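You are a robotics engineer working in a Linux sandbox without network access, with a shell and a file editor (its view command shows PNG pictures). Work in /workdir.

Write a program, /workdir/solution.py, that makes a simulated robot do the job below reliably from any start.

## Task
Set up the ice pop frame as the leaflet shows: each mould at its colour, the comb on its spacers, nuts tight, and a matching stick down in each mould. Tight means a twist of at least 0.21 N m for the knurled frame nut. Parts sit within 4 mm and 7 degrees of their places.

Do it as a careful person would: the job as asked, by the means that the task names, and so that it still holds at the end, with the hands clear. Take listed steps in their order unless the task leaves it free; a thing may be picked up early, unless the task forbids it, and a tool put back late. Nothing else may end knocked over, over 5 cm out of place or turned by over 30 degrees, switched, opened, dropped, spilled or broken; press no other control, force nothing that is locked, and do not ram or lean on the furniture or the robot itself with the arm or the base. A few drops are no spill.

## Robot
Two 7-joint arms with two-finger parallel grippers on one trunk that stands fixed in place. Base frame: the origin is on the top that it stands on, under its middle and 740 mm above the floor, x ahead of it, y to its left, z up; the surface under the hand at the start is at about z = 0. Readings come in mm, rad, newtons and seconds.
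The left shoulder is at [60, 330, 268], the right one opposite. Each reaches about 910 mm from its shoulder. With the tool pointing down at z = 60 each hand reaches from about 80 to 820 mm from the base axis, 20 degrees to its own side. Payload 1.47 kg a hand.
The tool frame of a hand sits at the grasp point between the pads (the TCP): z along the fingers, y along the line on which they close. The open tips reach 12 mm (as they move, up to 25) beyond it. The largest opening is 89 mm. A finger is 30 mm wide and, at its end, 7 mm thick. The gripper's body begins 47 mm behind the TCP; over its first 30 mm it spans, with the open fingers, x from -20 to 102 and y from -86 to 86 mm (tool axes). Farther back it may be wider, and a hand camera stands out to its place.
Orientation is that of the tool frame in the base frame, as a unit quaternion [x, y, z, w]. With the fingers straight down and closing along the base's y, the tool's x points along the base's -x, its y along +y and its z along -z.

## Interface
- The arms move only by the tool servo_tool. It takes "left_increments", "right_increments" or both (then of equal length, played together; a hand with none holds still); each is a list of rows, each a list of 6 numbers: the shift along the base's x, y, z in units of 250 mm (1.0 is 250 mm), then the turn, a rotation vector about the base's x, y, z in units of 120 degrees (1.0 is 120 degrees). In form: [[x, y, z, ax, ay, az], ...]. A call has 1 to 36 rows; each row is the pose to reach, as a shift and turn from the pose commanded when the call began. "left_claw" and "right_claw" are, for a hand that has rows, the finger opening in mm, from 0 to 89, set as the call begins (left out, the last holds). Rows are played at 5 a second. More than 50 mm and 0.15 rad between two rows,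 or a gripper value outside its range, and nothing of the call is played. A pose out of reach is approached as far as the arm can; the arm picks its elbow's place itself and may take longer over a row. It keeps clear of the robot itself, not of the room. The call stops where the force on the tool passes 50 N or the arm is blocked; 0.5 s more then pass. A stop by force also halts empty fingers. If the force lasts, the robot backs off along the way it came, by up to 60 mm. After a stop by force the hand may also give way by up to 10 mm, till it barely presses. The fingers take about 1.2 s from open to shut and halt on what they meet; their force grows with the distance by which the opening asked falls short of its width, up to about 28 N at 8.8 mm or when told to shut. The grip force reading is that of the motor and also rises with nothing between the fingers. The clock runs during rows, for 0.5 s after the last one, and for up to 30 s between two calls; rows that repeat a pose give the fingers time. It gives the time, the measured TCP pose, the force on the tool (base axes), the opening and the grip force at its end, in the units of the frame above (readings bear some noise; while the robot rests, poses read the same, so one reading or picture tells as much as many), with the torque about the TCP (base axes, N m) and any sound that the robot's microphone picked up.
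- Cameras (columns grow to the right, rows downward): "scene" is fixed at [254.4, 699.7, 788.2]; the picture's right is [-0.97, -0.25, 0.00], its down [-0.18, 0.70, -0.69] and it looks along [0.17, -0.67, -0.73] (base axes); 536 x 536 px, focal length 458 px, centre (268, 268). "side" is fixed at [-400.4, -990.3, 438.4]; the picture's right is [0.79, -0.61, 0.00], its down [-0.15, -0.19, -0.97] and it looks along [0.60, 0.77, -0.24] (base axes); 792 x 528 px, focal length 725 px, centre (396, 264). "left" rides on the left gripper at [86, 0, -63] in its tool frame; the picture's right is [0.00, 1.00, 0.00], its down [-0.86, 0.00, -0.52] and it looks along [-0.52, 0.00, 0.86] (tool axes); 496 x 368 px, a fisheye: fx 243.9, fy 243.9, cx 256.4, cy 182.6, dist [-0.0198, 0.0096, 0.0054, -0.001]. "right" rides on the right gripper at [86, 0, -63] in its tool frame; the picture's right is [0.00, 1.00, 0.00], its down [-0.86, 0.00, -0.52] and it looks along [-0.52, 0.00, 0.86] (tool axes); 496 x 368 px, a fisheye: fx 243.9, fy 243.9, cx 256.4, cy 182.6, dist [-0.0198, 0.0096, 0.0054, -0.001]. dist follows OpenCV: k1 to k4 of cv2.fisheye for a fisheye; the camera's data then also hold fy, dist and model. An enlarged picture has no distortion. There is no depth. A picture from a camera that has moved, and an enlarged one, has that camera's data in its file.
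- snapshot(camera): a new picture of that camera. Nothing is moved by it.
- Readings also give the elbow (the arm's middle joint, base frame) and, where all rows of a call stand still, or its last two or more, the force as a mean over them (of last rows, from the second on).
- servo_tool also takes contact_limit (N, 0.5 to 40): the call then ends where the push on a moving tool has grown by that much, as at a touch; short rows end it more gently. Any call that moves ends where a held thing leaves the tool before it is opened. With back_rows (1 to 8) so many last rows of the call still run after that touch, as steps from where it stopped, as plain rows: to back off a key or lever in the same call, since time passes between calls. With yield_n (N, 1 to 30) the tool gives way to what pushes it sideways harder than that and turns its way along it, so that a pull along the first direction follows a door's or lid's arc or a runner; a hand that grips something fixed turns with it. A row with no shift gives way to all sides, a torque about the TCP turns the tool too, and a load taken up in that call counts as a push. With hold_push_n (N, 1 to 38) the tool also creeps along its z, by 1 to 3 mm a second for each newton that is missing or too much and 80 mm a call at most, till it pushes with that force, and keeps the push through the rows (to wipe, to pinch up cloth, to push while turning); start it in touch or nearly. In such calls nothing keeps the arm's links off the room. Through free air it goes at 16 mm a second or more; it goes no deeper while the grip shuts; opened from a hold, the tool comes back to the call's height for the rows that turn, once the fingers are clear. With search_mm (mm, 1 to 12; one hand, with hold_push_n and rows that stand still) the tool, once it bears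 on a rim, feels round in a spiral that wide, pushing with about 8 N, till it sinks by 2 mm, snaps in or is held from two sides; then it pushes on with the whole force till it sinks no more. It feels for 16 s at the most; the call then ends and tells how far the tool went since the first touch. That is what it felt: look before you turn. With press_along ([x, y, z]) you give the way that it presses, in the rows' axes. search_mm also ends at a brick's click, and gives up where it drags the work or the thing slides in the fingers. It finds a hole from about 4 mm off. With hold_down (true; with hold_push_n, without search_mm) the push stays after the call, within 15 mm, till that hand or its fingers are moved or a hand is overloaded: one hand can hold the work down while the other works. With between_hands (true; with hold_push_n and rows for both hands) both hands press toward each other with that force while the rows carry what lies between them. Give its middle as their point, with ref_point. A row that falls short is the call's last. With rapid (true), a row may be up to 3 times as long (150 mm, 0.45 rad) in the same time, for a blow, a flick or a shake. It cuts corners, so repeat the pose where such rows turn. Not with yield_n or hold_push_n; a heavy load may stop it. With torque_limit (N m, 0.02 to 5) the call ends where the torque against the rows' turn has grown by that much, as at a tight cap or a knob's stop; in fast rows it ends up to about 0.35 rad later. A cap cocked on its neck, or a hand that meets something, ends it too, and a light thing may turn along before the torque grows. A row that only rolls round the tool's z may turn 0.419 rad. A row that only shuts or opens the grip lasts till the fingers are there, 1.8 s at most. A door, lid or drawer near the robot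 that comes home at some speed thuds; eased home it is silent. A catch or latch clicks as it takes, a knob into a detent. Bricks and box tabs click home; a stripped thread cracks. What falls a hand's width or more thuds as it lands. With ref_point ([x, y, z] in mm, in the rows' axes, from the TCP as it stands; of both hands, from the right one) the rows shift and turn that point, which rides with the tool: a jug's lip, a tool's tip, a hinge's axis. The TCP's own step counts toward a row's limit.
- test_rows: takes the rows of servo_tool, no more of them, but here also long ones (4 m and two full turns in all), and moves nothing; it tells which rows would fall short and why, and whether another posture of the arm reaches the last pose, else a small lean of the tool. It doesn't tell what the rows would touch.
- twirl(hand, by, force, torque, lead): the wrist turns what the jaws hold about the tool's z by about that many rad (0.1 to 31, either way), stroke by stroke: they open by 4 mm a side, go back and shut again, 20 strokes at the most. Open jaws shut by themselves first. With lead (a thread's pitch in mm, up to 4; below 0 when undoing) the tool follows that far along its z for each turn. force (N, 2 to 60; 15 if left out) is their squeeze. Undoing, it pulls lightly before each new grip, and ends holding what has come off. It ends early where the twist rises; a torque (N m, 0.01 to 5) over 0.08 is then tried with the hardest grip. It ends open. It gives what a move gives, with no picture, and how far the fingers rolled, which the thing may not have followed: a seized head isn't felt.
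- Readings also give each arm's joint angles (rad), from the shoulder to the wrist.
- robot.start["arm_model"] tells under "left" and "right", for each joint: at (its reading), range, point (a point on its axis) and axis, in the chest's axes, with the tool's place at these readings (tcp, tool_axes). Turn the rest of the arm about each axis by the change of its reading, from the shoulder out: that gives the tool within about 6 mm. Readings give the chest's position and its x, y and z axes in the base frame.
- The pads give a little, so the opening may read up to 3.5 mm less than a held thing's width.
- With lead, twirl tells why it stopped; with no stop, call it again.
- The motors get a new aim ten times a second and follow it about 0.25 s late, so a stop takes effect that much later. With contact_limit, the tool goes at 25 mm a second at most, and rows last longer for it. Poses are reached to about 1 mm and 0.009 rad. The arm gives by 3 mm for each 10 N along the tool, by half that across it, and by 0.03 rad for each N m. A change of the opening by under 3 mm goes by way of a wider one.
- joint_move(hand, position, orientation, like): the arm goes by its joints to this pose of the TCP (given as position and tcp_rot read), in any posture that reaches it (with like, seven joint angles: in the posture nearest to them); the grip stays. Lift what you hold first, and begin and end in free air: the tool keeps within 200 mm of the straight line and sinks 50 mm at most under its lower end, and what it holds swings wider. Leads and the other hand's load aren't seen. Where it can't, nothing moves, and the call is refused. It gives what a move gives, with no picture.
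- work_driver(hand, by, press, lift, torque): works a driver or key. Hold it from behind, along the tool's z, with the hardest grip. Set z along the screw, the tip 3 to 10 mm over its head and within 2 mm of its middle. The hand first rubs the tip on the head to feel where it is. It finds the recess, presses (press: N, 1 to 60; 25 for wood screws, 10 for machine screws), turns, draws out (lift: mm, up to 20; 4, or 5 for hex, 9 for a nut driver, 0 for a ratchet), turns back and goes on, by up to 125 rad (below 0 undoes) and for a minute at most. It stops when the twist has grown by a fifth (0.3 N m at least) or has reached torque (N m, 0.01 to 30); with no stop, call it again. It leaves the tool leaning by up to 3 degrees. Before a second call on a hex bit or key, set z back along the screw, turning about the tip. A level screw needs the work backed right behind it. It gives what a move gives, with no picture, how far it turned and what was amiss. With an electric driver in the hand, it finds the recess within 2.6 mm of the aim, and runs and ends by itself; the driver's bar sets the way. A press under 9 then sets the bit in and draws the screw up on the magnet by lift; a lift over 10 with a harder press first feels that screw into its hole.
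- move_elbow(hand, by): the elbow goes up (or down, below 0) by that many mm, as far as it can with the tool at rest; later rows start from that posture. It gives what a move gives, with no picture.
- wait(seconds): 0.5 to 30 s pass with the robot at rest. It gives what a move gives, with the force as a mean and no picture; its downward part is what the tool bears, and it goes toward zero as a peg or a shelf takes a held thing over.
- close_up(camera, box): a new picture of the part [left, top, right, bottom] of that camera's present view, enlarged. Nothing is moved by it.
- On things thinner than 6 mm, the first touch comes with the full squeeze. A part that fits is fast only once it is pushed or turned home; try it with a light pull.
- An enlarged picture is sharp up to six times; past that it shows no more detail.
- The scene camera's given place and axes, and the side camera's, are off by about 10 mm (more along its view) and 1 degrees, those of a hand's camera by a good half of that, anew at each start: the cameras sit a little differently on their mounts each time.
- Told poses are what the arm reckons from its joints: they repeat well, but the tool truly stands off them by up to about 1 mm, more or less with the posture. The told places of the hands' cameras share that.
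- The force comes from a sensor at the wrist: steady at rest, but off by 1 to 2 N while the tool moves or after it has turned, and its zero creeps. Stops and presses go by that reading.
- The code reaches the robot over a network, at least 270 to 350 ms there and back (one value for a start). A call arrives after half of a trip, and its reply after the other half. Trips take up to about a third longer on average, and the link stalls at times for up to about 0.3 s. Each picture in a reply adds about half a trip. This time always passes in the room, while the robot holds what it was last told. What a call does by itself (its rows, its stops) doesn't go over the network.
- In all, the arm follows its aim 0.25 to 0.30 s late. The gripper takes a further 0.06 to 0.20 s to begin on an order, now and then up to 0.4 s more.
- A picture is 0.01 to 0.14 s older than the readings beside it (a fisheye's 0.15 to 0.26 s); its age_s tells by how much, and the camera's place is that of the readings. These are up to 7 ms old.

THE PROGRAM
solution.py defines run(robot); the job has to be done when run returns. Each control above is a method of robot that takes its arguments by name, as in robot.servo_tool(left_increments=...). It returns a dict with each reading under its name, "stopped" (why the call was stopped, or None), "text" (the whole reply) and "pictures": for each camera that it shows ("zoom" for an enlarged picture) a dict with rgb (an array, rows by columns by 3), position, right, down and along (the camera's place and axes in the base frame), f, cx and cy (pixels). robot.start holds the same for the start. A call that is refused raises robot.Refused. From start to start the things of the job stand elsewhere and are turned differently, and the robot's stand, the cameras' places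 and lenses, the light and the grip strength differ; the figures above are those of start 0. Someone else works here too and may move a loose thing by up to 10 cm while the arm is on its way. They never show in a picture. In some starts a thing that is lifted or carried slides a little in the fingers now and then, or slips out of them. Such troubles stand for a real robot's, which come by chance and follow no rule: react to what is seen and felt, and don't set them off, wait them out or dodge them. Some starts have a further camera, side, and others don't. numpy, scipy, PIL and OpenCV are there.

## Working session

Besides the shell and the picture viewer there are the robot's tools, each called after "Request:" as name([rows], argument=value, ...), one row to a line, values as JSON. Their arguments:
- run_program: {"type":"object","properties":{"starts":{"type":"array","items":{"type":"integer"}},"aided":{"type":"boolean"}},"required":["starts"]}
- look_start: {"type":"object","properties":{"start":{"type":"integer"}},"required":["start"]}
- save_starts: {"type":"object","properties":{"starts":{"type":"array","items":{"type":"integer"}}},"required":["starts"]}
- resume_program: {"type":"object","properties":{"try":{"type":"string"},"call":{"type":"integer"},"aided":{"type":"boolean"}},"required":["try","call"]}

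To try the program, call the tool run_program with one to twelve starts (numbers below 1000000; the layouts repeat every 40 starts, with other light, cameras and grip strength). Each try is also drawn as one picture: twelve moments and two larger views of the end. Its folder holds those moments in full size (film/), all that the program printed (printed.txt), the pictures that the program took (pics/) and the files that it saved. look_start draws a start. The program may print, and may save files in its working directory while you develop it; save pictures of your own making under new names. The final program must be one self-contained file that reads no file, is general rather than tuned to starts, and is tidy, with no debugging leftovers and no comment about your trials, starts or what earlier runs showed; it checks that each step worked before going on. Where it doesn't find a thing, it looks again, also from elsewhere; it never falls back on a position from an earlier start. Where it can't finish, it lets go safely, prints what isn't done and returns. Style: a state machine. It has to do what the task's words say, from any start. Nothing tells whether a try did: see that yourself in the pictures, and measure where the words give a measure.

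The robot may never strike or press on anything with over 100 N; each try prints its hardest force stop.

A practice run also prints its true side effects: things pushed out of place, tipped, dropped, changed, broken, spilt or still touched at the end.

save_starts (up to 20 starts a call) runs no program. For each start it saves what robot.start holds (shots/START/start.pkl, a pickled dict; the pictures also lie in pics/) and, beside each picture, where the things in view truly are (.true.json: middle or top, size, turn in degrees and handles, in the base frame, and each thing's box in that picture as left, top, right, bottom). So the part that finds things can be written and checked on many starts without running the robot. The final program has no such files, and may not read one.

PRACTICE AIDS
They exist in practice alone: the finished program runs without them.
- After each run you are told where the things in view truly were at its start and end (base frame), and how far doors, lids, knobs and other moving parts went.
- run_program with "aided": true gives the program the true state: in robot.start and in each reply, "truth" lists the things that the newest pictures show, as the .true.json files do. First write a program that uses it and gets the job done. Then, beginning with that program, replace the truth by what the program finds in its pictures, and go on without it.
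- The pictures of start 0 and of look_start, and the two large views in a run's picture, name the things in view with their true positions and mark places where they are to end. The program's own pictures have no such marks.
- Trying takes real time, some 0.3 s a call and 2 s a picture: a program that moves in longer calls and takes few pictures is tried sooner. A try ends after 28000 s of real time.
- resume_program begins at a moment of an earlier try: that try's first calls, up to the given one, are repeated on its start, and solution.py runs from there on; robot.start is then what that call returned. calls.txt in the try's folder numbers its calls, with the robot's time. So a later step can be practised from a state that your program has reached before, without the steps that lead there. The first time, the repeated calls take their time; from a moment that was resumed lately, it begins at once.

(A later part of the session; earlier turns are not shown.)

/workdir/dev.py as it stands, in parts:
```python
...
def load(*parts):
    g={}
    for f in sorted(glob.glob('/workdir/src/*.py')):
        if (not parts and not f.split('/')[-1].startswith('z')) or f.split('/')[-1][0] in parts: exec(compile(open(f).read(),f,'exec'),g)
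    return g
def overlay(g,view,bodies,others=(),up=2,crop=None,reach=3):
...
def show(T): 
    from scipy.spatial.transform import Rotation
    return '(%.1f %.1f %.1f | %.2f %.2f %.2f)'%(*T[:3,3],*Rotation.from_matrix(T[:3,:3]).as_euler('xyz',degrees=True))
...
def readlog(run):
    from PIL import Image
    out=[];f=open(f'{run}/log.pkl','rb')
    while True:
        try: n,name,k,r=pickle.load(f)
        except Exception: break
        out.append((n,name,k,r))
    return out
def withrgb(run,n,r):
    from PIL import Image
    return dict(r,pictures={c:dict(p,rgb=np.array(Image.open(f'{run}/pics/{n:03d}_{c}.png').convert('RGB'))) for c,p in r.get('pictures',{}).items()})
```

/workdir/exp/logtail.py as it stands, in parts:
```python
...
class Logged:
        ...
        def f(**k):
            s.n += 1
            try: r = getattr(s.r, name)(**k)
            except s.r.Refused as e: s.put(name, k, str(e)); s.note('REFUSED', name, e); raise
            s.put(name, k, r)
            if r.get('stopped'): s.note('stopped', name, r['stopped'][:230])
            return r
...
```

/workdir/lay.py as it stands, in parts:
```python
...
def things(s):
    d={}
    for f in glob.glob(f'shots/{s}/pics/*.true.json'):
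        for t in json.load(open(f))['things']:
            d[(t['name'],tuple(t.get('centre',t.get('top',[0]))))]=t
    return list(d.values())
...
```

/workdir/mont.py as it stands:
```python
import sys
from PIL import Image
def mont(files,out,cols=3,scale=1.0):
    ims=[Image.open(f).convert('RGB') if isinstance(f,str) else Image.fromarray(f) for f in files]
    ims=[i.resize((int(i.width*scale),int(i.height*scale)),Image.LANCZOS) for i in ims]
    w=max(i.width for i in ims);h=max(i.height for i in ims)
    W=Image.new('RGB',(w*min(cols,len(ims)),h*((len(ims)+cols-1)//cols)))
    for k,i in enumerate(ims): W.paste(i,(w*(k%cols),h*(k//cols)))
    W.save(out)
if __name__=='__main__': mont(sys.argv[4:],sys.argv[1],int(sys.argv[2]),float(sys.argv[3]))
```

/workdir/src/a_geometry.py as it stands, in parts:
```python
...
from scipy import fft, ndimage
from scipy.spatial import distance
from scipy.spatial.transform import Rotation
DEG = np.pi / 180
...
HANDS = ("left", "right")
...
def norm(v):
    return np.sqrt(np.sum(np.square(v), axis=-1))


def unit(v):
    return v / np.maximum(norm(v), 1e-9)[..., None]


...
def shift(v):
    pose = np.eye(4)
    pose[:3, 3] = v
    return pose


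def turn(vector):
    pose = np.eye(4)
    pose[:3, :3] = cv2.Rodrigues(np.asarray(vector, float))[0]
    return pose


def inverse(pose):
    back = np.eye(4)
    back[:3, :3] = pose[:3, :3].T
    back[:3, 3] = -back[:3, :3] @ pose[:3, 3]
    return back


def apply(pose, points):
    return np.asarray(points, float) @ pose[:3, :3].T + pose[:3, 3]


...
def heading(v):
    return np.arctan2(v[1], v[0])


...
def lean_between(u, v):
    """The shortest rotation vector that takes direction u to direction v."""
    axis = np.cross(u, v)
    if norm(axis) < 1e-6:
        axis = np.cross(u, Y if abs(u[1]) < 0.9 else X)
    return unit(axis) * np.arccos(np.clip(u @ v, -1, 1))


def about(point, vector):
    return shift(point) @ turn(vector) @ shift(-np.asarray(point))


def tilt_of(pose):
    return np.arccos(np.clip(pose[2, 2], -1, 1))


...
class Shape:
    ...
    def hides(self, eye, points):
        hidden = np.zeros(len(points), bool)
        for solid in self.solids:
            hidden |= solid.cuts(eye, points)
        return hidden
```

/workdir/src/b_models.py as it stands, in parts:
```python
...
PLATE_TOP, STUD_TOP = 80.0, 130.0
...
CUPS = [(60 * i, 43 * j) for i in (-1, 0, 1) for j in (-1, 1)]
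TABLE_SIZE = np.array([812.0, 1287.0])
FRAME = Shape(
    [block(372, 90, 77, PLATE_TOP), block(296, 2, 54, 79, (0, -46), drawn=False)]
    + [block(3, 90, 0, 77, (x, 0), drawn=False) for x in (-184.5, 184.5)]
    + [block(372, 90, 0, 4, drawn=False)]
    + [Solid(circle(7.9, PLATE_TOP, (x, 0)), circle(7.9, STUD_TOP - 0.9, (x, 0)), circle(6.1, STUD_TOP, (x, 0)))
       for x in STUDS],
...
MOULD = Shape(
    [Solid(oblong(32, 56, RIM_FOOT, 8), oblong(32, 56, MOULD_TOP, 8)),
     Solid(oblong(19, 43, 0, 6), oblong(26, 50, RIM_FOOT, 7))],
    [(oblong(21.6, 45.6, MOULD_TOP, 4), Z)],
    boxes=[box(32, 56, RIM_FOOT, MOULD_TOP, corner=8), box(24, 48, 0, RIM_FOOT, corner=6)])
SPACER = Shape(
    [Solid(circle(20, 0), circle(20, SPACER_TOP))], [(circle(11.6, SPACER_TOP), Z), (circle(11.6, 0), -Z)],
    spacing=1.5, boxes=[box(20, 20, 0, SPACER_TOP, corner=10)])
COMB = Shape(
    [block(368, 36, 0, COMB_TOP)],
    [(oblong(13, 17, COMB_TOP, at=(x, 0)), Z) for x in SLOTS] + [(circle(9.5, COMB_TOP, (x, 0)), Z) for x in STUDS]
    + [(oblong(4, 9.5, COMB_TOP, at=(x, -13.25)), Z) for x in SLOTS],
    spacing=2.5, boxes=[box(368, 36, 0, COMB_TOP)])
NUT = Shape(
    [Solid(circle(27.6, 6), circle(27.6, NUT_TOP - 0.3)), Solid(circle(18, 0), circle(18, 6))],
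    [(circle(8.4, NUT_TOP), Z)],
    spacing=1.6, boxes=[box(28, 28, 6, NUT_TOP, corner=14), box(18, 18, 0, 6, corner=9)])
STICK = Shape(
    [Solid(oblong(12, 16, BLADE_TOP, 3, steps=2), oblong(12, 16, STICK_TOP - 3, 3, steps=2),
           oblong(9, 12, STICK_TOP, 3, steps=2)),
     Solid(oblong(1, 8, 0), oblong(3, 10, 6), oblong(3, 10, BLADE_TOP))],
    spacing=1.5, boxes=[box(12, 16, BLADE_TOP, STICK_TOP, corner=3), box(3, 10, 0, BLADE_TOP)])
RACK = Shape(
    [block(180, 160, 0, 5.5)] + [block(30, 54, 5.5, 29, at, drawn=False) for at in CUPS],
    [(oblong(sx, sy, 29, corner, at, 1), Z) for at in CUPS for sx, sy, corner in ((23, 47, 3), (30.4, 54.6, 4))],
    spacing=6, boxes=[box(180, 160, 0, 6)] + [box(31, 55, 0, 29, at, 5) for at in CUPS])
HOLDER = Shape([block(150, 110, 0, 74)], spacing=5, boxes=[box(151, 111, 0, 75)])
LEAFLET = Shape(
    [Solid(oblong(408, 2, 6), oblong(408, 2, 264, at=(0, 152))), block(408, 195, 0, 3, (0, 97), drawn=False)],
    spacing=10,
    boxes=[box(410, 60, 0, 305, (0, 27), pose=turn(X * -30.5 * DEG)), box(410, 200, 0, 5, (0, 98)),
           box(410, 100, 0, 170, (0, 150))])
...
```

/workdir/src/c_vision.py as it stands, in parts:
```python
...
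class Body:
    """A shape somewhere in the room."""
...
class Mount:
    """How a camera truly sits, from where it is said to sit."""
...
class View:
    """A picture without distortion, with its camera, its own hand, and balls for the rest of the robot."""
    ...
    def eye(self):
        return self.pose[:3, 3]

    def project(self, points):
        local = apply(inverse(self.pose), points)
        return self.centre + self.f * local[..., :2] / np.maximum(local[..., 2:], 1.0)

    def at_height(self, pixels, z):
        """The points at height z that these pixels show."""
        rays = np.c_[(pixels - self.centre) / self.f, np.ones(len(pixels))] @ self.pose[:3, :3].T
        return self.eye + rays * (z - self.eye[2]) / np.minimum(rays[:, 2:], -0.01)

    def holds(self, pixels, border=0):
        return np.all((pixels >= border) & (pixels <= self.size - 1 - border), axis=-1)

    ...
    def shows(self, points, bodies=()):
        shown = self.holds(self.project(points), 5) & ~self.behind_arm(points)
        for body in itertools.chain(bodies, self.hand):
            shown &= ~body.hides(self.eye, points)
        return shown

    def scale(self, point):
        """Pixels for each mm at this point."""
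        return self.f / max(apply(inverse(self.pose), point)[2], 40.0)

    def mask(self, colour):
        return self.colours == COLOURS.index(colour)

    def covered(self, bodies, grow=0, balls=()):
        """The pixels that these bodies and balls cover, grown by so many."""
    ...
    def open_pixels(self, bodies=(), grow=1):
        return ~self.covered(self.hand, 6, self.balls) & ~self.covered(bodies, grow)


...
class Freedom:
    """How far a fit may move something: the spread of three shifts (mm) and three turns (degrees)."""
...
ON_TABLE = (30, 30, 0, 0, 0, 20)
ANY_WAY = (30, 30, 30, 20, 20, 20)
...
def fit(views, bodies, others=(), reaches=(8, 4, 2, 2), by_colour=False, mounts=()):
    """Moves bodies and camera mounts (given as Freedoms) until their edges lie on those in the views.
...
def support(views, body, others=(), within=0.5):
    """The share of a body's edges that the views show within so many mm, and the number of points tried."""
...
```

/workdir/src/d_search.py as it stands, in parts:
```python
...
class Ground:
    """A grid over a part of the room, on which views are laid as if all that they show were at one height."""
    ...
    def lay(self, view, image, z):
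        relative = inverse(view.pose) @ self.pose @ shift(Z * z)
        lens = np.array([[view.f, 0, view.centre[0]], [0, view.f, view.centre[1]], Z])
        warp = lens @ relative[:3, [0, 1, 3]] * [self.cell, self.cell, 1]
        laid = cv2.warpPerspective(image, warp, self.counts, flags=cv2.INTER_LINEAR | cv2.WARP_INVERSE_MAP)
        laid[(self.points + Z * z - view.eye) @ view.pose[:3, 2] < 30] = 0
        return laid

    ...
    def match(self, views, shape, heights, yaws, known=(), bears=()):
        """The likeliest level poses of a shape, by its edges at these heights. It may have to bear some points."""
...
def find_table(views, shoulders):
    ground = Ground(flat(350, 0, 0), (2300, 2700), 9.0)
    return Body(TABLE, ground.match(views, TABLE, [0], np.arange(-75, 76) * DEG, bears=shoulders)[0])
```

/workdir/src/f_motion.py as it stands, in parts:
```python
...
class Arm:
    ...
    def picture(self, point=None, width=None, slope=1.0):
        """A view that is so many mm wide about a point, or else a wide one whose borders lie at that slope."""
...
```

Request:
run_program(starts=[33,32,16,3,15,25])

```text
start 33: the program ran to its end; ended at 57 s after 32 calls; force stops 0; side effects: none; picture: runs/012_start33/film.png
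truly, at the start (base frame, mm): ice pop frame middle [291.0, 153.0, 65.0], turned -133.0 degrees; orange pop mould middle [557.0, 341.0, 50.0], turned -135.0 degrees; pink pop mould middle [401.0, 467.0, 13.0], turned 109.0 degrees; green pop mould middle [689.0, 373.0, 42.0], turned -64.0 degrees; orange pop mould middle [496.0, 402.0, 50.0], turned -135.0 degrees; green pop mould middle [482.0, 211.0, 42.0], turned -17.0 degrees; pink pop mould middle [635.0, 265.0, 42.0], turned 102.0 degrees; orange pop stick middle [83.0, -160.0, 62.0], turned -129.0 degrees; pink pop stick middle [160.0, -160.0, 62.0], turned -129.0 degrees; green pop stick middle [130.0, -197.0, 62.0], turned -129.0 degrees; orange pop stick middle [190.0, -123.0, 62.0], turned -129.0 degrees; green pop stick middle [144.0, -85.0, 62.0], turned -129.0 degrees; pink pop stick middle [113.0, -122.0, 62.0], turned -129.0 degrees; stick comb middle [202.0, 195.0, 6.0], turned -133.0 degrees; spacer middle [209.0, 426.0, 11.0], turned -125.0 degrees; spacer middle [97.0, 199.0, 11.0], turned -152.0 degrees
truly, at the end (base frame, mm): ice pop frame middle [291.0, 153.0, 65.0], turned -133.0 degrees; orange pop mould middle [557.0, 341.0, 50.0], turned -135.0 degrees; pink pop mould middle [401.0, 467.0, 13.0], turned 109.0 degrees; green pop mould middle [689.0, 373.0, 42.0], turned -64.0 degrees; orange pop mould middle [496.0, 402.0, 50.0], turned -135.0 degrees; green pop mould middle [482.0, 211.0, 42.0], turned -17.0 degrees; pink pop mould middle [635.0, 265.0, 42.0], turned 102.0 degrees; orange pop stick middle [83.0, -160.0, 62.0], turned -129.0 degrees; pink pop stick middle [160.0, -160.0, 62.0], turned -129.0 degrees; green pop stick middle [130.0, -197.0, 62.0], turned -129.0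 degrees; orange pop stick middle [190.0, -123.0, 62.0], turned -129.0 degrees; green pop stick middle [144.0, -85.0, 62.0], turned -129.0 degrees; pink pop stick middle [113.0, -122.0, 62.0], turned -129.0 degrees; stick comb middle [202.0, 195.0, 6.0], turned -133.0 degrees; spacer middle [209.0, 426.0, 11.0], turned -125.0 degrees; spacer middle [97.0, 199.0, 11.0], turned -152.0 degrees
[305. 162.] -46

start 32: the program ran to its end; ended at 48 s after 31 calls; force stops 0; side effects: none; picture: runs/012_start32/film.png
truly, at the start (base frame, mm): ice pop frame middle [372.0, -41.0, 65.0], turned -88.0 degrees; orange pop mould middle [403.0, 285.0, 50.0], turned -90.0 degrees; pink pop mould middle [317.0, 172.0, 44.0], turned 104.0 degrees; green pop mould middle [391.0, 462.0, 42.0], turned 155.0 degrees; orange pop mould middle [317.0, 285.0, 50.0], turned -90.0 degrees; green pop mould middle [509.0, 177.0, 42.0], turned 97.0 degrees; pink pop mould middle [518.0, 350.0, 42.0], turned -156.0 degrees; orange pop stick middle [293.0, -385.0, 62.0], turned -103.0 degrees; pink pop stick middle [362.0, -352.0, 62.0], turned -103.0 degrees; green pop stick middle [351.0, -399.0, 62.0], turned -103.0 degrees; orange pop stick middle [373.0, -306.0, 62.0], turned -103.0 degrees; green pop stick middle [315.0, -292.0, 62.0], turned -103.0 degrees; pink pop stick middle [304.0, -339.0, 62.0], turned -103.0 degrees; stick comb middle [193.0, -14.0, 6.0], turned -90.0 degrees; spacer middle [284.0, 100.0, 11.0], turned -78.0 degrees; spacer middle [267.0, -190.0, 11.0], turned -161.0 degrees
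truly, at the end (base frame, mm): ice pop frame middle [372.0, -41.0, 65.0], turned -88.0 degrees; orange pop mould middle [403.0, 285.0, 50.0], turned -90.0 degrees; pink pop mould middle [317.0, 172.0, 44.0], turned 104.0 degrees; green pop mould middle [391.0, 462.0, 42.0], turned 155.0 degrees; orange pop mould middle [317.0, 285.0, 50.0], turned -90.0 degrees; green pop mould middle [509.0, 177.0, 42.0], turned 97.0 degrees; pink pop mould middle [518.0, 350.0, 42.0], turned -156.0 degrees; orange pop stick middle [293.0, -385.0, 62.0], turned -103.0 degrees; pink pop stick middle [362.0, -352.0, 62.0], turned -103.0 degrees; green pop stick middle [351.0, -399.0, 62.0], turned -103.0 degrees; orange pop stick middle [373.0, -306.0, 62.0], turned -103.0 degrees; green pop stick middle [315.0, -292.0, 62.0], turned -103.0 degrees; pink pop stick middle [304.0, -339.0, 62.0], turned -103.0 degrees; stick comb middle [193.0, -14.0, 6.0], turned -90.0 degrees; spacer middle [284.0, 100.0, 11.0], turned -78.0 degrees; spacer middle [267.0, -190.0, 11.0], turned -161.0 degrees
[359. -18.] 0

start 16: the program ran to its end; ended at 48 s after 30 calls; force stops 0; side effects: none; picture: runs/012_start16/film.png
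truly, at the start (base frame, mm): ice pop frame middle [354.0, -30.0, 65.0], turned -90.0 degrees; orange pop mould middle [543.0, 253.0, 42.0], turned 149.0 degrees; pink pop mould middle [317.0, 225.0, 50.0], turned -90.0 degrees; green pop mould middle [366.0, 431.0, 25.0], turned 1.0 degrees; orange pop mould middle [317.0, 285.0, 50.0], turned -90.0 degrees; green pop mould middle [467.0, 163.0, 42.0], turned -92.0 degrees; pink pop mould middle [479.0, 392.0, 42.0], turned -75.0 degrees; orange pop stick middle [374.0, -384.0, 62.0], turned -84.0 degrees; pink pop stick middle [429.0, -330.0, 62.0], turned -84.0 degrees; green pop stick middle [434.0, -378.0, 62.0], turned -84.0 degrees; orange pop stick middle [424.0, -283.0, 62.0], turned -84.0 degrees; green pop stick middle [364.0, -289.0, 62.0], turned -84.0 degrees; pink pop stick middle [369.0, -337.0, 62.0], turned -84.0 degrees; stick comb middle [254.0, -106.0, 6.0], turned 95.0 degrees; spacer middle [239.0, 151.0, 11.0], turned 126.0 degrees; spacer middle [150.0, -214.0, 11.0], turned -104.0 degrees
truly, at the end (base frame, mm): ice pop frame middle [354.0, -30.0, 65.0], turned -90.0 degrees; orange pop mould middle [543.0, 253.0, 42.0], turned 149.0 degrees; pink pop mould middle [317.0, 225.0, 50.0], turned -90.0 degrees; green pop mould middle [366.0, 431.0, 25.0], turned 1.0 degrees; orange pop mould middle [317.0, 285.0, 50.0], turned -90.0 degrees; green pop mould middle [467.0, 163.0, 42.0], turned -92.0 degrees; pink pop mould middle [479.0, 392.0, 42.0], turned -75.0 degrees; orange pop stick middle [374.0, -384.0, 62.0], turned -84.0 degrees; pink pop stick middle [429.0, -330.0, 62.0], turned -84.0 degrees; green pop stick middle [434.0, -378.0, 62.0], turned -84.0 degrees; orange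 pop stick middle [424.0, -283.0, 62.0], turned -84.0 degrees; green pop stick middle [364.0, -289.0, 62.0], turned -84.0 degrees; pink pop stick middle [369.0, -337.0, 62.0], turned -84.0 degrees; stick comb middle [254.0, -106.0, 6.0], turned 95.0 degrees; spacer middle [239.0, 151.0, 11.0], turned 126.0 degrees; spacer middle [150.0, -214.0, 11.0], turned -104.0 degrees
[359.  -9.] 0

start 3: the program ran to its end; ended at 48 s after 28 calls; force stops 0; side effects: none; picture: runs/012_start3/film.png
truly, at the start (base frame, mm): ice pop frame middle [354.0, 170.0, 65.0], turned -90.0 degrees; orange pop mould middle [582.0, 463.0, 13.0], turned -17.0 degrees; pink pop mould middle [412.0, 461.0, 50.0], turned -100.0 degrees; green pop mould middle [432.0, 579.0, 50.0], turned -100.0 degrees; orange pop mould middle [422.0, 520.0, 50.0], turned -100.0 degrees; green pop mould middle [451.0, 287.0, 42.0], turned 43.0 degrees; pink pop mould middle [638.0, 602.0, 13.0], turned -147.0 degrees; orange pop stick middle [401.0, -204.0, 62.0], turned -92.0 degrees; pink pop stick middle [462.0, -158.0, 62.0], turned -92.0 degrees; green pop stick middle [461.0, -206.0, 62.0], turned -92.0 degrees; orange pop stick middle [464.0, -110.0, 62.0], turned -92.0 degrees; green pop stick middle [404.0, -108.0, 62.0], turned -92.0 degrees; pink pop stick middle [402.0, -156.0, 62.0], turned -92.0 degrees; stick comb middle [187.0, 141.0, 6.0], turned -99.0 degrees; spacer middle [201.0, 417.0, 11.0], turned 30.0 degrees; spacer middle [326.0, -77.0, 11.0], turned 117.0 degrees
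truly, at the end (base frame, mm): ice pop frame middle [354.0, 170.0, 65.0], turned -90.0 degrees; orange pop mould middle [582.0, 463.0, 13.0], turned -17.0 degrees; pink pop mould middle [412.0, 461.0, 50.0], turned -100.0 degrees; green pop mould middle [432.0, 579.0, 50.0], turned -100.0 degrees; orange pop mould middle [422.0, 520.0, 50.0], turned -100.0 degrees; green pop mould middle [451.0, 287.0, 42.0], turned 43.0 degrees; pink pop mould middle [638.0, 602.0, 13.0], turned -147.0 degrees; orange pop stick middle [401.0, -204.0, 62.0], turned -92.0 degrees; pink pop stick middle [462.0, -158.0, 62.0], turned -92.0 degrees; green pop stick middle [461.0, -206.0, 62.0], turned -92.0 degrees; orange pop stick middle [464.0, -110.0, 62.0], turned -92.0 degrees; green pop stick middle [404.0, -108.0, 62.0], turned -92.0 degrees; pink pop stick middle [402.0, -156.0, 62.0], turned -92.0 degrees; stick comb middle [187.0, 141.0, 6.0], turned -99.0 degrees; spacer middle [201.0, 417.0, 11.0], turned 30.0 degrees; spacer middle [326.0, -77.0, 11.0], turned 117.0 degrees
[359. 162.] 0

start 15: the program ran to its end; ended at 39 s after 27 calls; force stops 0; side effects: none; picture: runs/012_start15/film.png
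truly, at the start (base frame, mm): ice pop frame middle [276.0, -77.0, 65.0], turned -87.0 degrees; orange pop mould middle [273.0, 224.0, 50.0], turned -92.0 degrees; pink pop mould middle [185.0, 166.0, 50.0], turned -92.0 degrees; green pop mould middle [292.0, 415.0, 42.0], turned -81.0 degrees; orange pop mould middle [187.0, 226.0, 50.0], turned -92.0 degrees; green pop mould middle [271.0, 164.0, 50.0], turned -92.0 degrees; pink pop mould middle [361.0, 221.0, 42.0], turned -56.0 degrees; orange pop stick middle [232.0, -449.0, 62.0], turned -107.0 degrees; pink pop stick middle [303.0, -421.0, 62.0], turned -107.0 degrees; green pop stick middle [289.0, -467.0, 62.0], turned -107.0 degrees; orange pop stick middle [317.0, -375.0, 62.0], turned -107.0 degrees; green pop stick middle [260.0, -357.0, 62.0], turned -107.0 degrees; pink pop stick middle [246.0, -403.0, 62.0], turned -107.0 degrees; stick comb middle [158.0, -76.0, 6.0], turned -85.0 degrees; spacer middle [-21.0, 89.0, 11.0], turned -106.0 degrees; spacer middle [149.0, -319.0, 11.0], turned 63.0 degrees
truly, at the end (base frame, mm): ice pop frame middle [276.0, -77.0, 65.0], turned -87.0 degrees; orange pop mould middle [273.0, 224.0, 50.0], turned -92.0 degrees; pink pop mould middle [185.0, 166.0, 50.0], turned -92.0 degrees; green pop mould middle [292.0, 415.0, 42.0], turned -81.0 degrees; orange pop mould middle [187.0, 226.0, 50.0], turned -92.0 degrees; green pop mould middle [271.0, 164.0, 50.0], turned -92.0 degrees; pink pop mould middle [361.0, 221.0, 42.0], turned -56.0 degrees; orange pop stick middle [232.0, -449.0, 62.0], turned -107.0 degrees; pink pop stick middle [303.0, -421.0, 62.0], turned -107.0 degrees; green pop stick middle [289.0, -467.0, 62.0], turned -107.0 degrees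; orange pop stick middle [317.0, -375.0, 62.0], turned -107.0 degrees; green pop stick middle [260.0, -357.0, 62.0], turned -107.0 degrees; pink pop stick middle [246.0, -403.0, 62.0], turned -107.0 degrees; stick comb middle [158.0, -76.0, 6.0], turned -85.0 degrees; spacer middle [-21.0, 89.0, 11.0], turned -106.0 degrees; spacer middle [149.0, -319.0, 11.0], turned 63.0 degrees
[251. -81.] 0

start 25: the program ran to its end; ended at 47 s after 28 calls; force stops 0; side effects: none; picture: runs/012_start25/film.png
truly, at the start (base frame, mm): ice pop frame middle [391.0, 133.0, 65.0], turned -144.0 degrees; orange pop mould middle [644.0, 323.0, 50.0], turned -143.0 degrees; pink pop mould middle [544.0, 355.0, 50.0], turned -143.0 degrees; green pop mould middle [627.0, 589.0, 42.0], turned 165.0 degrees; orange pop mould middle [592.0, 391.0, 50.0], turned -143.0 degrees; green pop mould middle [596.0, 286.0, 50.0], turned -143.0 degrees; pink pop mould middle [743.0, 449.0, 42.0], turned -138.0 degrees; orange pop stick middle [135.0, -156.0, 62.0], turned -121.0 degrees; pink pop stick middle [211.0, -146.0, 62.0], turned -121.0 degrees; green pop stick middle [186.0, -187.0, 62.0], turned -121.0 degrees; orange pop stick middle [236.0, -105.0, 62.0], turned -121.0 degrees; green pop stick middle [185.0, -74.0, 62.0], turned -121.0 degrees; pink pop stick middle [160.0, -115.0, 62.0], turned -121.0 degrees; stick comb middle [285.0, 235.0, 6.0], turned 53.0 degrees; spacer middle [314.0, 426.0, 11.0], turned 173.0 degrees; spacer middle [103.0, 176.0, 11.0], turned -136.0 degrees
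truly, at the end (base frame, mm): ice pop frame middle [391.0, 133.0, 65.0], turned -144.0 degrees; orange pop mould middle [644.0, 323.0, 50.0], turned -143.0 degrees; pink pop mould middle [544.0, 355.0, 50.0], turned -143.0 degrees; green pop mould middle [627.0, 589.0, 42.0], turned 165.0 degrees; orange pop mould middle [592.0, 391.0, 50.0], turned -143.0 degrees; green pop mould middle [596.0, 286.0, 50.0], turned -143.0 degrees; pink pop mould middle [743.0, 449.0, 42.0], turned -138.0 degrees; orange pop stick middle [135.0, -156.0, 62.0], turned -121.0 degrees; pink pop stick middle [211.0, -146.0, 62.0], turned -121.0 degrees; green pop stick middle [186.0, -187.0, 62.0], turned -121.0 degrees; orange pop stick middle [236.0, -105.0, 62.0], turned -121.0 degrees; green pop stick middle [185.0, -74.0, 62.0], turned -121.0 degrees; pink pop stick middle [160.0, -115.0, 62.0], turned -121.0 degrees; stick comb middle [285.0, 235.0, 6.0], turned 53.0 degrees; spacer middle [314.0, 426.0, 11.0], turned 173.0 degrees; spacer middle [103.0, 176.0, 11.0], turned -136.0 degrees
[377. 153.] -46
```

```bash
cd /workdir && cat >> src/b_models.py <<'E'


class Kind:
    """A kind of loose part: the ways that it may lie, and the turns that leave its outline much the same."""

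    def __init__(self, name, shape, rests, likenesses=(), bulk=None):
        self.name, self.shape = name, shape
        self.is_round = shape in (SPACER, NUT)
        self.rests = [np.eye(4)] + [turn(vector * DEG) for vector in rests]
        corners = (bulk or shape).corners
        self.middle = (corners.min(0) + corners.max(0)) / 2
        self.size = np.ptp(corners, axis=0)
        self.likenesses = [about(self.middle, axis * np.pi) for axis in likenesses]
        hull, dice = ConvexHull(corners), np.random.default_rng(0)
        a, b, c = corners[hull.simplices].transpose(1, 0, 2)
        areas = np.cumsum(norm(np.cross(b - a, c - a)))
        faces = np.searchsorted(areas, (np.arange(160) + 0.5) / 160 * areas[-1])
        self.skin = np.einsum("nk,nkj->nj", dice.dirichlet([1, 1, 1], 160), corners[hull.simplices[faces]])
        self.skin_normals = hull.equations[faces, :3] * hull.area / 160
        self.area = hull.area


MOULDS = Kind("mould", MOULD, [Y * 84.7, X * 84.7, Y * 180])
SPACERS = Kind("spacer", SPACER, [Y * 90])
COMBS = Kind("comb", COMB, [], [Z])
NUTS = Kind("nut", NUT, [Y * 180, Y * 90], [Y])
STICKS = Kind("stick", STICK, [Y * 90, X * 90], [Y], bulk=STICK.solids[0])
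FLAVOURS = ("orange", "pink", "green")
PARTS = ([(MOULDS, colour, 2) for colour in FLAVOURS] + [(SPACERS, "white", 2), (COMBS, "blue", 1), (NUTS, "yellow", 2)]
         + [(STICKS, colour, 2) for colour in FLAVOURS])
E
sed -i 's/from scipy.spatial import distance/from scipy.spatial import ConvexHull, distance/' src/a_geometry.py
cat >> src/d_search.py <<'E'


FIXTURES = {FRAME: ([PLATE_TOP], np.arange(0, 180, 1.5), None), LEAFLET: ([6, 264], np.arange(-130, -49, 1.5), None),
            RACK: ([5.5, 29], np.arange(0, 180, 3), "white"), HOLDER: ([74], np.arange(0, 180, 4), "white")}


def find_fixture(views, shape, table, known):
    """The frame, the leaflet, the rack or the stick holder, or None if the views don't show it well."""
    heights, yaws, colour = FIXTURES[shape]
    best, best_share = None, 0.45
    for pose in Ground(table.pose, TABLE_SIZE, 4.0).match(views, shape, heights, yaws * DEG, known):
        body = Body(shape, pose, colour)
        fit(views, [Freedom(body, ON_TABLE)], known, (4, 2))
        share = support(views, body, known)[0] * (min(1, 0.4 + colour_share(views, body, known)) if colour else 1)
        if share > best_share:
            best, best_share = body, share
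        if best_share > 0.75:
            break
    return best


def colour_share(views, body, others):
    """The share of a body's open outline that has its colour."""
    others = [other for other in others if other is not body]
    right = total = 0
    for view in views:
        points = apply(body.pose, [0.8 * corner + 0.2 * solid.middle for solid in body.shape.solids
                                   for corner in solid.corners])
        columns, rows = np.int32(np.rint(view.project(points[view.shows(points, others)]))).T
        right, total = right + view.mask(body.colour)[rows, columns].sum(), total + len(rows)
    return right / max(total, 1)


class Part(Body):
    """A loose part. It is at rest if it lies in one of its kind's ways on something level, and else it leans."""

    def __init__(self, kind, colour, pose):
        super().__init__(kind.shape, pose, colour)
        self.kind = kind
        self.at_rest = False
        self.seat = None

    def __str__(self):
        return f"{self.colour} {self.kind.name}"

    def settle(self, bodies, lean=10 * DEG, gap=6.0):
        """Sets the part level on what is under it, if it is within that lean and gap of lying so."""
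        middle = apply(self.pose, self.kind.middle)
        twins = [self.pose @ turn(Z * angle) for angle in np.arange(0, 360, 3 if self.kind.is_round else 180) * DEG]
        twins += [twin @ about(self.kind.middle, X * np.pi) for twin in twins if self.kind is SPACERS]
        twin, rest = max(itertools.product(twins, self.kind.rests), key=lambda pair: pair[0][2, :3] @ pair[1][2, :3])
        levelling = lean_between(twin[:3, :3] @ rest[2, :3], Z)
        pose = about(middle, levelling) @ twin
        above = apply(pose, self.shape.corners)[:, 2].min() - np.array(self.levels_under(bodies))
        above = above[np.argmin(np.abs(above))]
        self.at_rest = norm(levelling) < lean and abs(above) < gap
        if self.at_rest:
            self.pose = shift(-Z * above) @ pose

    def levels_under(self, bodies):
        levels, upright = [0.0], tilt_of(self.pose) < 15 * DEG
        for body in bodies:
            local = apply(inverse(body.pose), apply(self.pose, self.kind.middle))
            if body is self or np.any(np.abs(local - body.shape.middle)[:2] > (body.shape.high - body.shape.middle)[:2]):
                continue
            if upright and (self.shape, body.shape) == (STICK, HOLDER):
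                return [4.0]
            if upright and (self.shape, body.shape) == (MOULD, RACK) and norm(local[:2] - CUPS).min() < 10:
                return [8.0]
            levels.append(apply(body.pose, body.shape.solids[0].corners)[:, 2].max())
        return levels


class Evidence:
    """For each view, how much each pixel speaks for or against a part of one kind and colour that isn't known yet."""

    def __init__(self, views, kind, colour, known):
        self.views, self.kind, self.weights = views, kind, []
        for view in views:
            own = view.mask(colour)
            alike = [b for b in known if b.colour == colour or (b.colour is None and colour == "white")]
            fresh = own & view.open_pixels(alike, 2 if colour == "white" else 1)
            _, patches, stats, middles = cv2.connectedComponentsWithStats(np.uint8(fresh))
            scales = np.array([view.scale(point) for point in view.at_height(np.nan_to_num(middles), 60)])
            vast = stats[:, cv2.CC_STAT_AREA] > 1.2 * kind.area * scales ** 2
            weight = np.where(view.mask("dark") & ~view.covered(known), -1.0, -0.35)
            weight[own] = 0
            weight[fresh] = np.where(view.covered([b for b in known if b.colour is None]), 0.5, 1.0)[fresh]
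            weight[fresh & vast[patches]] = -0.1
            self.weights.append(cv2.blur(np.float32(weight * view.open_pixels()), (2, 2)))

    def likely_points(self, ground, count, dice):
        """Points drawn from where the views agree on the colour."""
        heights = np.arange(8, 120, 12)
        votes = np.array([sum(ground.lay(view, weight, z) for view, weight in zip(self.views, self.weights))
                          for z in heights], float)
        votes = np.maximum(votes - 0.4 * votes.max(), 0) ** 2 + 1e-12
        layer, *cell = np.unravel_index(dice.choice(votes.size, count, p=votes.ravel() / votes.sum()), votes.shape)
        return ground.points[tuple(cell)] + heights[layer, None] * Z

    def score(self, middles, axes):
        """The weighted area that a part's outline covers in all views, for many poses at once."""
        skin = np.float32((self.kind.skin - self.kind.middle) @ axes.transpose(0, 2, 1) + middles[:, None])
        total = 0
        for view, weight in zip(self.views, self.weights):
            pixels = np.float32(view.project(skin)) + np.float32(0.5)
            areas = np.abs(np.einsum("hj,hjk->hk", unit(view.eye - middles), axes) @ self.kind.skin_normals.T) / 2
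            total = total + np.sum(areas * cv2.remap(weight, pixels, None, cv2.INTER_LINEAR), axis=1)
        return total

    def evolve(self, middles, axes, tipping, dice):
        """The best score and pose that grow out of these poses by ever smaller random changes."""
        for spread in np.geomspace(1, 0.12, 9):
            lowest = ((self.kind.shape.corners - self.kind.middle) @ axes[:, 2].T).min(0)
            middles[:, 2] = np.maximum(middles[:, 2], -lowest)
            scores = self.score(middles, axes)
            order = np.argsort(-scores)
            kept = np.r_[order[:10], np.repeat(order[:20], 9)]
            middles, axes = middles[kept], axes[kept]
            steps = dice.normal(size=(2, 180, 3)) * spread
            middles[10:] += np.einsum("hjk,hk->hj", axes[10:], steps[0] * (2 + 0.07 * self.kind.size))
            angle = min(0.3, 16 / self.kind.size.max())
            axes[10:] = Rotation.from_rotvec(steps[1] * [tipping, tipping, 1] * angle).as_matrix() @ axes[10:]
        pose = shift(middles[0])
        pose[:3, :3] = axes[0]
        return scores.max(), pose @ shift(-self.kind.middle)


def find_part(views, kind, colour, ground, known):
    """The likeliest part of this kind and colour besides the known things, or None."""
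    evidence, dice = Evidence(views, kind, colour, known), np.random.default_rng(len(views))
    middles = evidence.likely_points(ground, 500, dice)
    yaws = Rotation.from_rotvec(dice.uniform(0, 2 * np.pi, (500, 1)) * Z).as_matrix()
    found = [evidence.evolve(middles.copy(), yaws @ rest[:3, :3], 0, dice) for rest in kind.rests]
    score, pose = max(found, key=lambda pair: pair[0])
    if kind is MOULDS:
        middles = apply(pose, kind.middle) + 5 * dice.normal(size=(500, 3))
        leaning_score, leaning = evidence.evolve(middles, Rotation.random(500, dice).as_matrix(), 1, dice)
        if leaning_score > 1.08 * score:
            score, pose = leaning_score, leaning
    part = Part(kind, colour, pose)
    part.score = score / (kind.area / 4)
    return part if score > 0.9 * kind.area / 4 else None
E
cat >> dev.py <<'E'
def views_of(g,run,upto=10**9,frm=0):
    L=readlog(run)
    class Stub:
        class Refused(Exception): pass
        start=withrgb(run,0,L[0][3])
        def close_up(s,**k): return s.next
    r=Stub();c=g['Cell'](r);V=[]
    for n,name,k,rep in L[1:]:
        if n>upto: break
        if isinstance(rep,str): continue
        if name=='close_up':
            if n<frm: continue
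            r.next=withrgb(run,n,rep);a=c.arms[k['camera']=='right'];v=a.picture();v.n=n;v.arm=a;v.tool=a.pose;v.opening=a.opening;V.append(v)
        else: c.readings.update(rep)
    return c,V
def truth_error(g,s,p):
    from lay import things
    name={'mould':'pop mould','stick':'pop stick','comb':'comb','spacer':'spacer','nut':'nut'}[p.kind.name]
    T=[t for t in things(s%40) if name in t['name'] and (p.colour in t['name'] or p.colour in('white','blue'))]
    if not T: return '%s %s t%.0f'%(p.kind.name,p.middle.round(),g['tilt_of'](p.pose)*57.3),0
    t=min(T,key=lambda t:np.linalg.norm(t['centre']-p.middle));d=p.middle-t['centre'];dy=(g['heading'](p.pose[:3,0])*57.3-t['yaw']+90)%180-90 if not p.kind.is_round and t['tilt']<30 else 0;dt=g['tilt_of'](p.pose)*57.3-t['tilt']
    return '%s %s d%s y%.0f t%.0f/%.0f'%(p,np.int32(t['centre']),d.round(1),dy,dt+t['tilt'],t['tilt']),max(np.linalg.norm(d),abs(dy)/(6 if p.kind.name=='stick' else 2),abs(dt)/2)
E
cat > d9.py <<'E'
from dev import *
import time,sys
g=load();globals().update(g)
out=[]
for run in sys.argv[1:]:
    s=int(run.split('start')[1]);c,V=views_of(g,run);t=time.time();T=[]
    F=[View(p,Mount()) for n,p in c.robot.start['pictures'].items() if n not in HANDS]
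    table=find_table(V[:2]+F,[a.linkage.shoulder for a in c.arms]);G=Ground(table.pose,TABLE_SIZE,5.0)
    comb=find_part(V,COMBS,'blue',G,[]);comb.settle([],gap=100)
    M=[Freedom(a.mount,(4,4,10,.7,.7,.7),np.eye(4)) for a in c.arms]
    fit(V,[Freedom(comb,ON_TABLE)],[],(12,8,5,3),True,M);T.append(time.time()-t)
    K=[comb];fr=find_fixture(V,FRAME,table,K);K.append(fr)
    fit(V,[Freedom(b,ON_TABLE) for b in K],K,(4,3,2,2),mounts=M);T.append(time.time()-t)
    print(s,*[show(a.mount.pose) for a in c.arms])
    for sh in(LEAFLET,RACK,HOLDER):
        b=find_fixture(V,sh,table,K)
        if b: K.append(b)
    print('  ',*['(%.0f %.0f %.0f) %.2f'%(*b.pose[:2,3],heading(b.pose[:3,0])/DEG,support(V,b,K)[0]) for b in K]);T.append(time.time()-t)
    sc=[]
    for kind,col,n in PARTS:
        for i in range(n-(kind is COMBS)+(1 if kind in(SPACERS,NUTS,STICKS) else 0)):
            p=find_part(V,kind,col,G,K)
            if not p:
                if i<n: print('   MISSING',kind.name,col)
                continue
            if i>=n: print('   extra',p,p.middle.round(),'%.1f'%p.score);continue
            p.settle(K,gap=10);fit(V,[Freedom(p,ON_TABLE if p.at_rest else ANY_WAY)],K,(3,2,2));K.append(p);m,e=truth_error(g,s,p);sc.append('%.1f/%.2f'%(p.score,support(V,p,K)[0]))
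            if e>2.5 or not p.at_rest or (kind is NUTS and tilt_of(p.pose)>.1): print('  ',m,p.at_rest)
    print('  ',*sc,np.round(T+[time.time()-t],1))
    out.append(overlay(g,V[2],K,K))
mont(out,'v/a.png',3,.55)
E
python3 d9.py runs/012_start{33,32,16} runs/010_start{6,12} runs/012_start15
```

```text
Traceback (most recent call last):
  File "/workdir/d9.py", line 6, in <module>
    s=int(run.split('start')[1]);c,V=views_of(g,run);t=time.time();T=[]
                                     ~~~~~~~~^^^^^^^
  File "/workdir/dev.py", line 49, in views_of
    r.next=withrgb(run,n,rep);a=c.arms[k['camera']=='right'];v=a.picture();v.n=n;v.arm=a;v.tool=a.pose;v.opening=a.opening;V.append(v)
           ~~~~~~~^^^^^^^^^^^
  File "/workdir/dev.py", line 36, in withrgb
    return dict(r,pictures={c:dict(p,rgb=np.array(Image.open(f'{run}/pics/{n:03d}_{c}.png').convert('RGB'))) for c,p in r.get('pictures',{}).items()})
                                                  ~~~~~~~~~~^^^^^^^^^^^^^^^^^^^^^^^^^^^^^^^
FileNotFoundError: [Errno 2] No such file or directory: 'runs/012_start33/pics/010_zoom.png'
```

```bash
cd /workdir && ls runs/012_start33/pics | grep png | tr '\n' ' '; head -12 runs/012_start33/calls.txt | tr '\n' ';'; python3 - <<'E'
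s=open('dev.py').read()
s=s.replace('''def withrgb(run,n,r):
    from PIL import Image
''','''_zoom={}
def withrgb(run,n,r):
    from PIL import Image
    if run not in _zoom: _zoom[run]=dict(zip([e[0] for e in readlog(run) if e[1]=='close_up' and not isinstance(e[3],str)],sorted(int(f.split('/')[-1].split('_')[0]) for f in glob.glob(f'{run}/pics/*_zoom.png'))))
    n=_zoom[run].get(n,n)
''')
open('dev.py','w').write(s)
E
python3 d9.py runs/012_start{33,32,16} runs/010_start{6,12} runs/012_start15
```

```text
000_left.png 000_right.png 000_scene.png 000_side.png 002_zoom.png 004_zoom.png 012_zoom.png 015_zoom.png 019_zoom.png 026_zoom.png 032_zoom.png 036_zoom.png 041_zoom.png 1 1.5 s servo_tool;2 1.8 s close_up;3 3.6 s servo_tool;4 3.9 s close_up;5 5.4 s test_rows;6 7.4 s servo_tool;7 8.8 s joint_move;8 9.1 s test_rows;9 11.5 s servo_tool;10 11.8 s close_up;11 12.5 s test_rows;12 15.3 s servo_tool;33 (0.6 4.0 -6.3 | 0.24 -0.15 -0.34) (2.1 -0.6 15.4 | 0.64 -0.29 -0.52)
   (203 195 -133) 0.90 (293 153 47) 0.77 (413 22 -129) 0.79 (527 372 45) 0.72 (138 -140 51) 0.83
   nut [302. 547.   9.] t180 True
   nut [  4. 149.   9.] t180 True
   green stick [144 -85  62] d[-0.7  0.4  0. ] y58 t0/0 True
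   2.7/0.83 2.4/0.87 5.8/0.77 3.5/0.86 3.4/0.78 2.3/0.86 2.9/0.85 1.9/0.84 5.4/0.50 4.8/0.46 3.5/0.80 2.6/0.89 2.6/0.87 2.5/0.77 2.6/0.70 1.9/0.90 [ 1.   1.9  3.  12.7]
32 (2.3 -3.0 -5.1 | -0.07 -0.32 -0.30) (-3.5 -0.7 4.9 | -0.16 -0.45 0.09)
   (194 -14 -90) 0.85 (374 -41 92) 0.77 (481 -139 -95) 0.83 (359 284 90) 0.61 (334 -346 77) 0.81
   pink mould [317 172  44] d[ 0.5  0.7 -0.2] y-8 t23/21 False
   white spacer [ 267 -190   11] d[-0.2  0.1 -1. ] y0 t90/0 True
   white spacer [284 100  11] d[-0.8 -1.6 12.1] y0 t87/0 False
   green stick [ 315 -292   62] d[-0.7 -1.8  0. ] y38 t0/0 True
   3.6/0.67 3.2/0.68 3.8/0.66 2.8/0.75 3.7/0.77 2.9/0.72 2.6/0.75 0.9/0.72 5.2/0.88 4.2/0.86 2.7/0.84 2.5/0.76 1.9/0.74 1.8/0.86 2.0/0.82 1.9/0.72 [ 1.   1.9  2.9 12.6]
16 (9.1 3.5 2.1 | 0.36 -0.42 -0.43) (-2.7 -0.5 -3.5 | -0.29 -0.46 -0.01)
   (255 -107 95) 0.93 (355 -30 90) 0.87 (526 -128 -80) 0.84 (360 285 90) 0.74 (399 -334 96) 0.94
   white spacer [239 151  11] d[-0.   1.1 -1. ] y0 t90/0 True
   nut [ 95. 175.   9.] t180 True
   3.3/0.87 2.9/0.79 3.3/0.80 3.1/0.81 3.8/0.85 3.5/0.86 1.4/0.88 1.1/0.71 4.6/0.44 3.3/0.95 2.7/0.82 2.7/0.89 2.5/0.83 1.7/0.88 2.1/0.87 1.8/0.91 [ 1.1  1.9  3.  12.4]
6 (0.1 1.3 -1.4 | 0.67 0.15 0.09) (0.9 -1.5 -6.0 | 0.60 0.72 0.01)
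   (224 -23 92) 0.82 (360 19 99) 0.88 (534 -69 -93) 0.84 (424 370 56) 0.63 (396 -291 100) 0.90
   orange mould [459 346  50] d[2.1 2.6 0. ] y-13 t0/0 True
   green mould [387 249  37] d[-0.1  0.8 -1.2] y0 t47/46 False
   white spacer [158 115  11] d[-0.2  1.3 -1. ] y0 t90/0 True
   nut [180. 243.   9.] t180 True
   nut [  58. -217.    9.] t180 True
   pink stick [ 425 -287   62] d[1.1 1.4 0. ] y46 t0/0 True
   green stick [ 433 -335   62] d[0.9 1.1 0. ] y28 t0/0 True
   3.3/0.67 2.7/0.82 2.2/0.82 1.9/0.82 3.6/0.84 3.1/0.91 1.8/0.74 1.2/0.86 5.2/0.57 4.7/0.64 3.7/0.87 2.0/0.90 2.3/0.85 1.9/0.76 2.8/0.83 1.2/0.77 [ 1.1  1.7  2.7 12.9]
12 (0.2 -6.9 -1.8 | 0.44 -0.52 0.56) (3.3 -2.8 -3.4 | -0.25 0.22 0.00)
   (259 -35 -90) 0.85 (378 -40 90) 0.85 (531 -88 -95) 0.81 (345 283 87) 0.71 (384 -332 83) 0.90
   pink mould [306 169  44] d[-0.3 -1.2  1.2] y0 t38/37 False
   white spacer [106  51  11] d[-1.4  2.  -1. ] y0 t90/0 True
   nut [ 181. -269.    9.] t180 True
   green stick [ 361 -281   62] d[-1.1  1.7  0. ] y79 t0/0 True
   3.5/0.85 3.1/0.74 3.4/0.73 2.2/0.75 5.1/0.81 3.2/0.83 2.1/0.73 1.4/0.90 6.7/0.58 5.4/0.90 3.7/0.84 3.3/0.90 3.5/0.86 3.1/0.87 2.7/0.88 2.6/0.75 [ 1.2  2.4  3.6 13.6]
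15 (-0.2 2.1 6.2 | -0.39 0.53 -0.31) (-0.5 3.6 -1.1 | -0.32 -0.30 -0.09)
   (158 -75 95) 0.81 (277 -75 93) 0.85 (393 -175 -90) 0.86 (230 226 88) 0.70 (275 -410 73) 0.89
   MISSING spacer white
   nut [ -31. -257.    9.] t180 True
   nut [ 11. 227.   9.] t180 True
   3.4/0.85 3.1/0.87 3.3/0.86 2.9/0.89 2.7/0.93 1.7/0.84 1.3/0.83 3.7/0.56 3.6/0.54 4.1/0.91 3.6/0.94 3.1/0.89 2.6/0.87 2.7/0.90 2.5/0.91 [ 1.1  2.1  3.2 12.6]
```

```bash
cd /workdir && cat > d10.py <<'E'
from dev import *
g=load();globals().update(g)
out=[]
for run,P in(('runs/010_start6',[387,249,37]),('runs/010_start12',[306,169,44]),('runs/012_start32',[317,172,44]),('runs/012_start15',[149,-319,11]),('runs/012_start15',[-21,89,11])):
    c,V=views_of(g,run);P=np.array([P],float)
    vs=sorted([v for v in V if v.holds(v.project(P),10)[0] and not any(b.hides(v.eye,P)[0] for b in v.hand)],key=lambda v:-v.scale(P[0]))[:6]
    for v in vs:
        u=v.project(P)[0];r=80*v.scale(P[0]);out.append(cv2.warpAffine(np.uint8(v.rgb),np.array([[1,0,r-u[0]],[0,1,r-u[1]]])*110/r,(220,220),flags=cv2.INTER_CUBIC))
    out+=[out[-1]*0]*(6-len(vs))
mont(out,'v/b.png',6)
E
python3 d10.py
```

```text
(no output)
```

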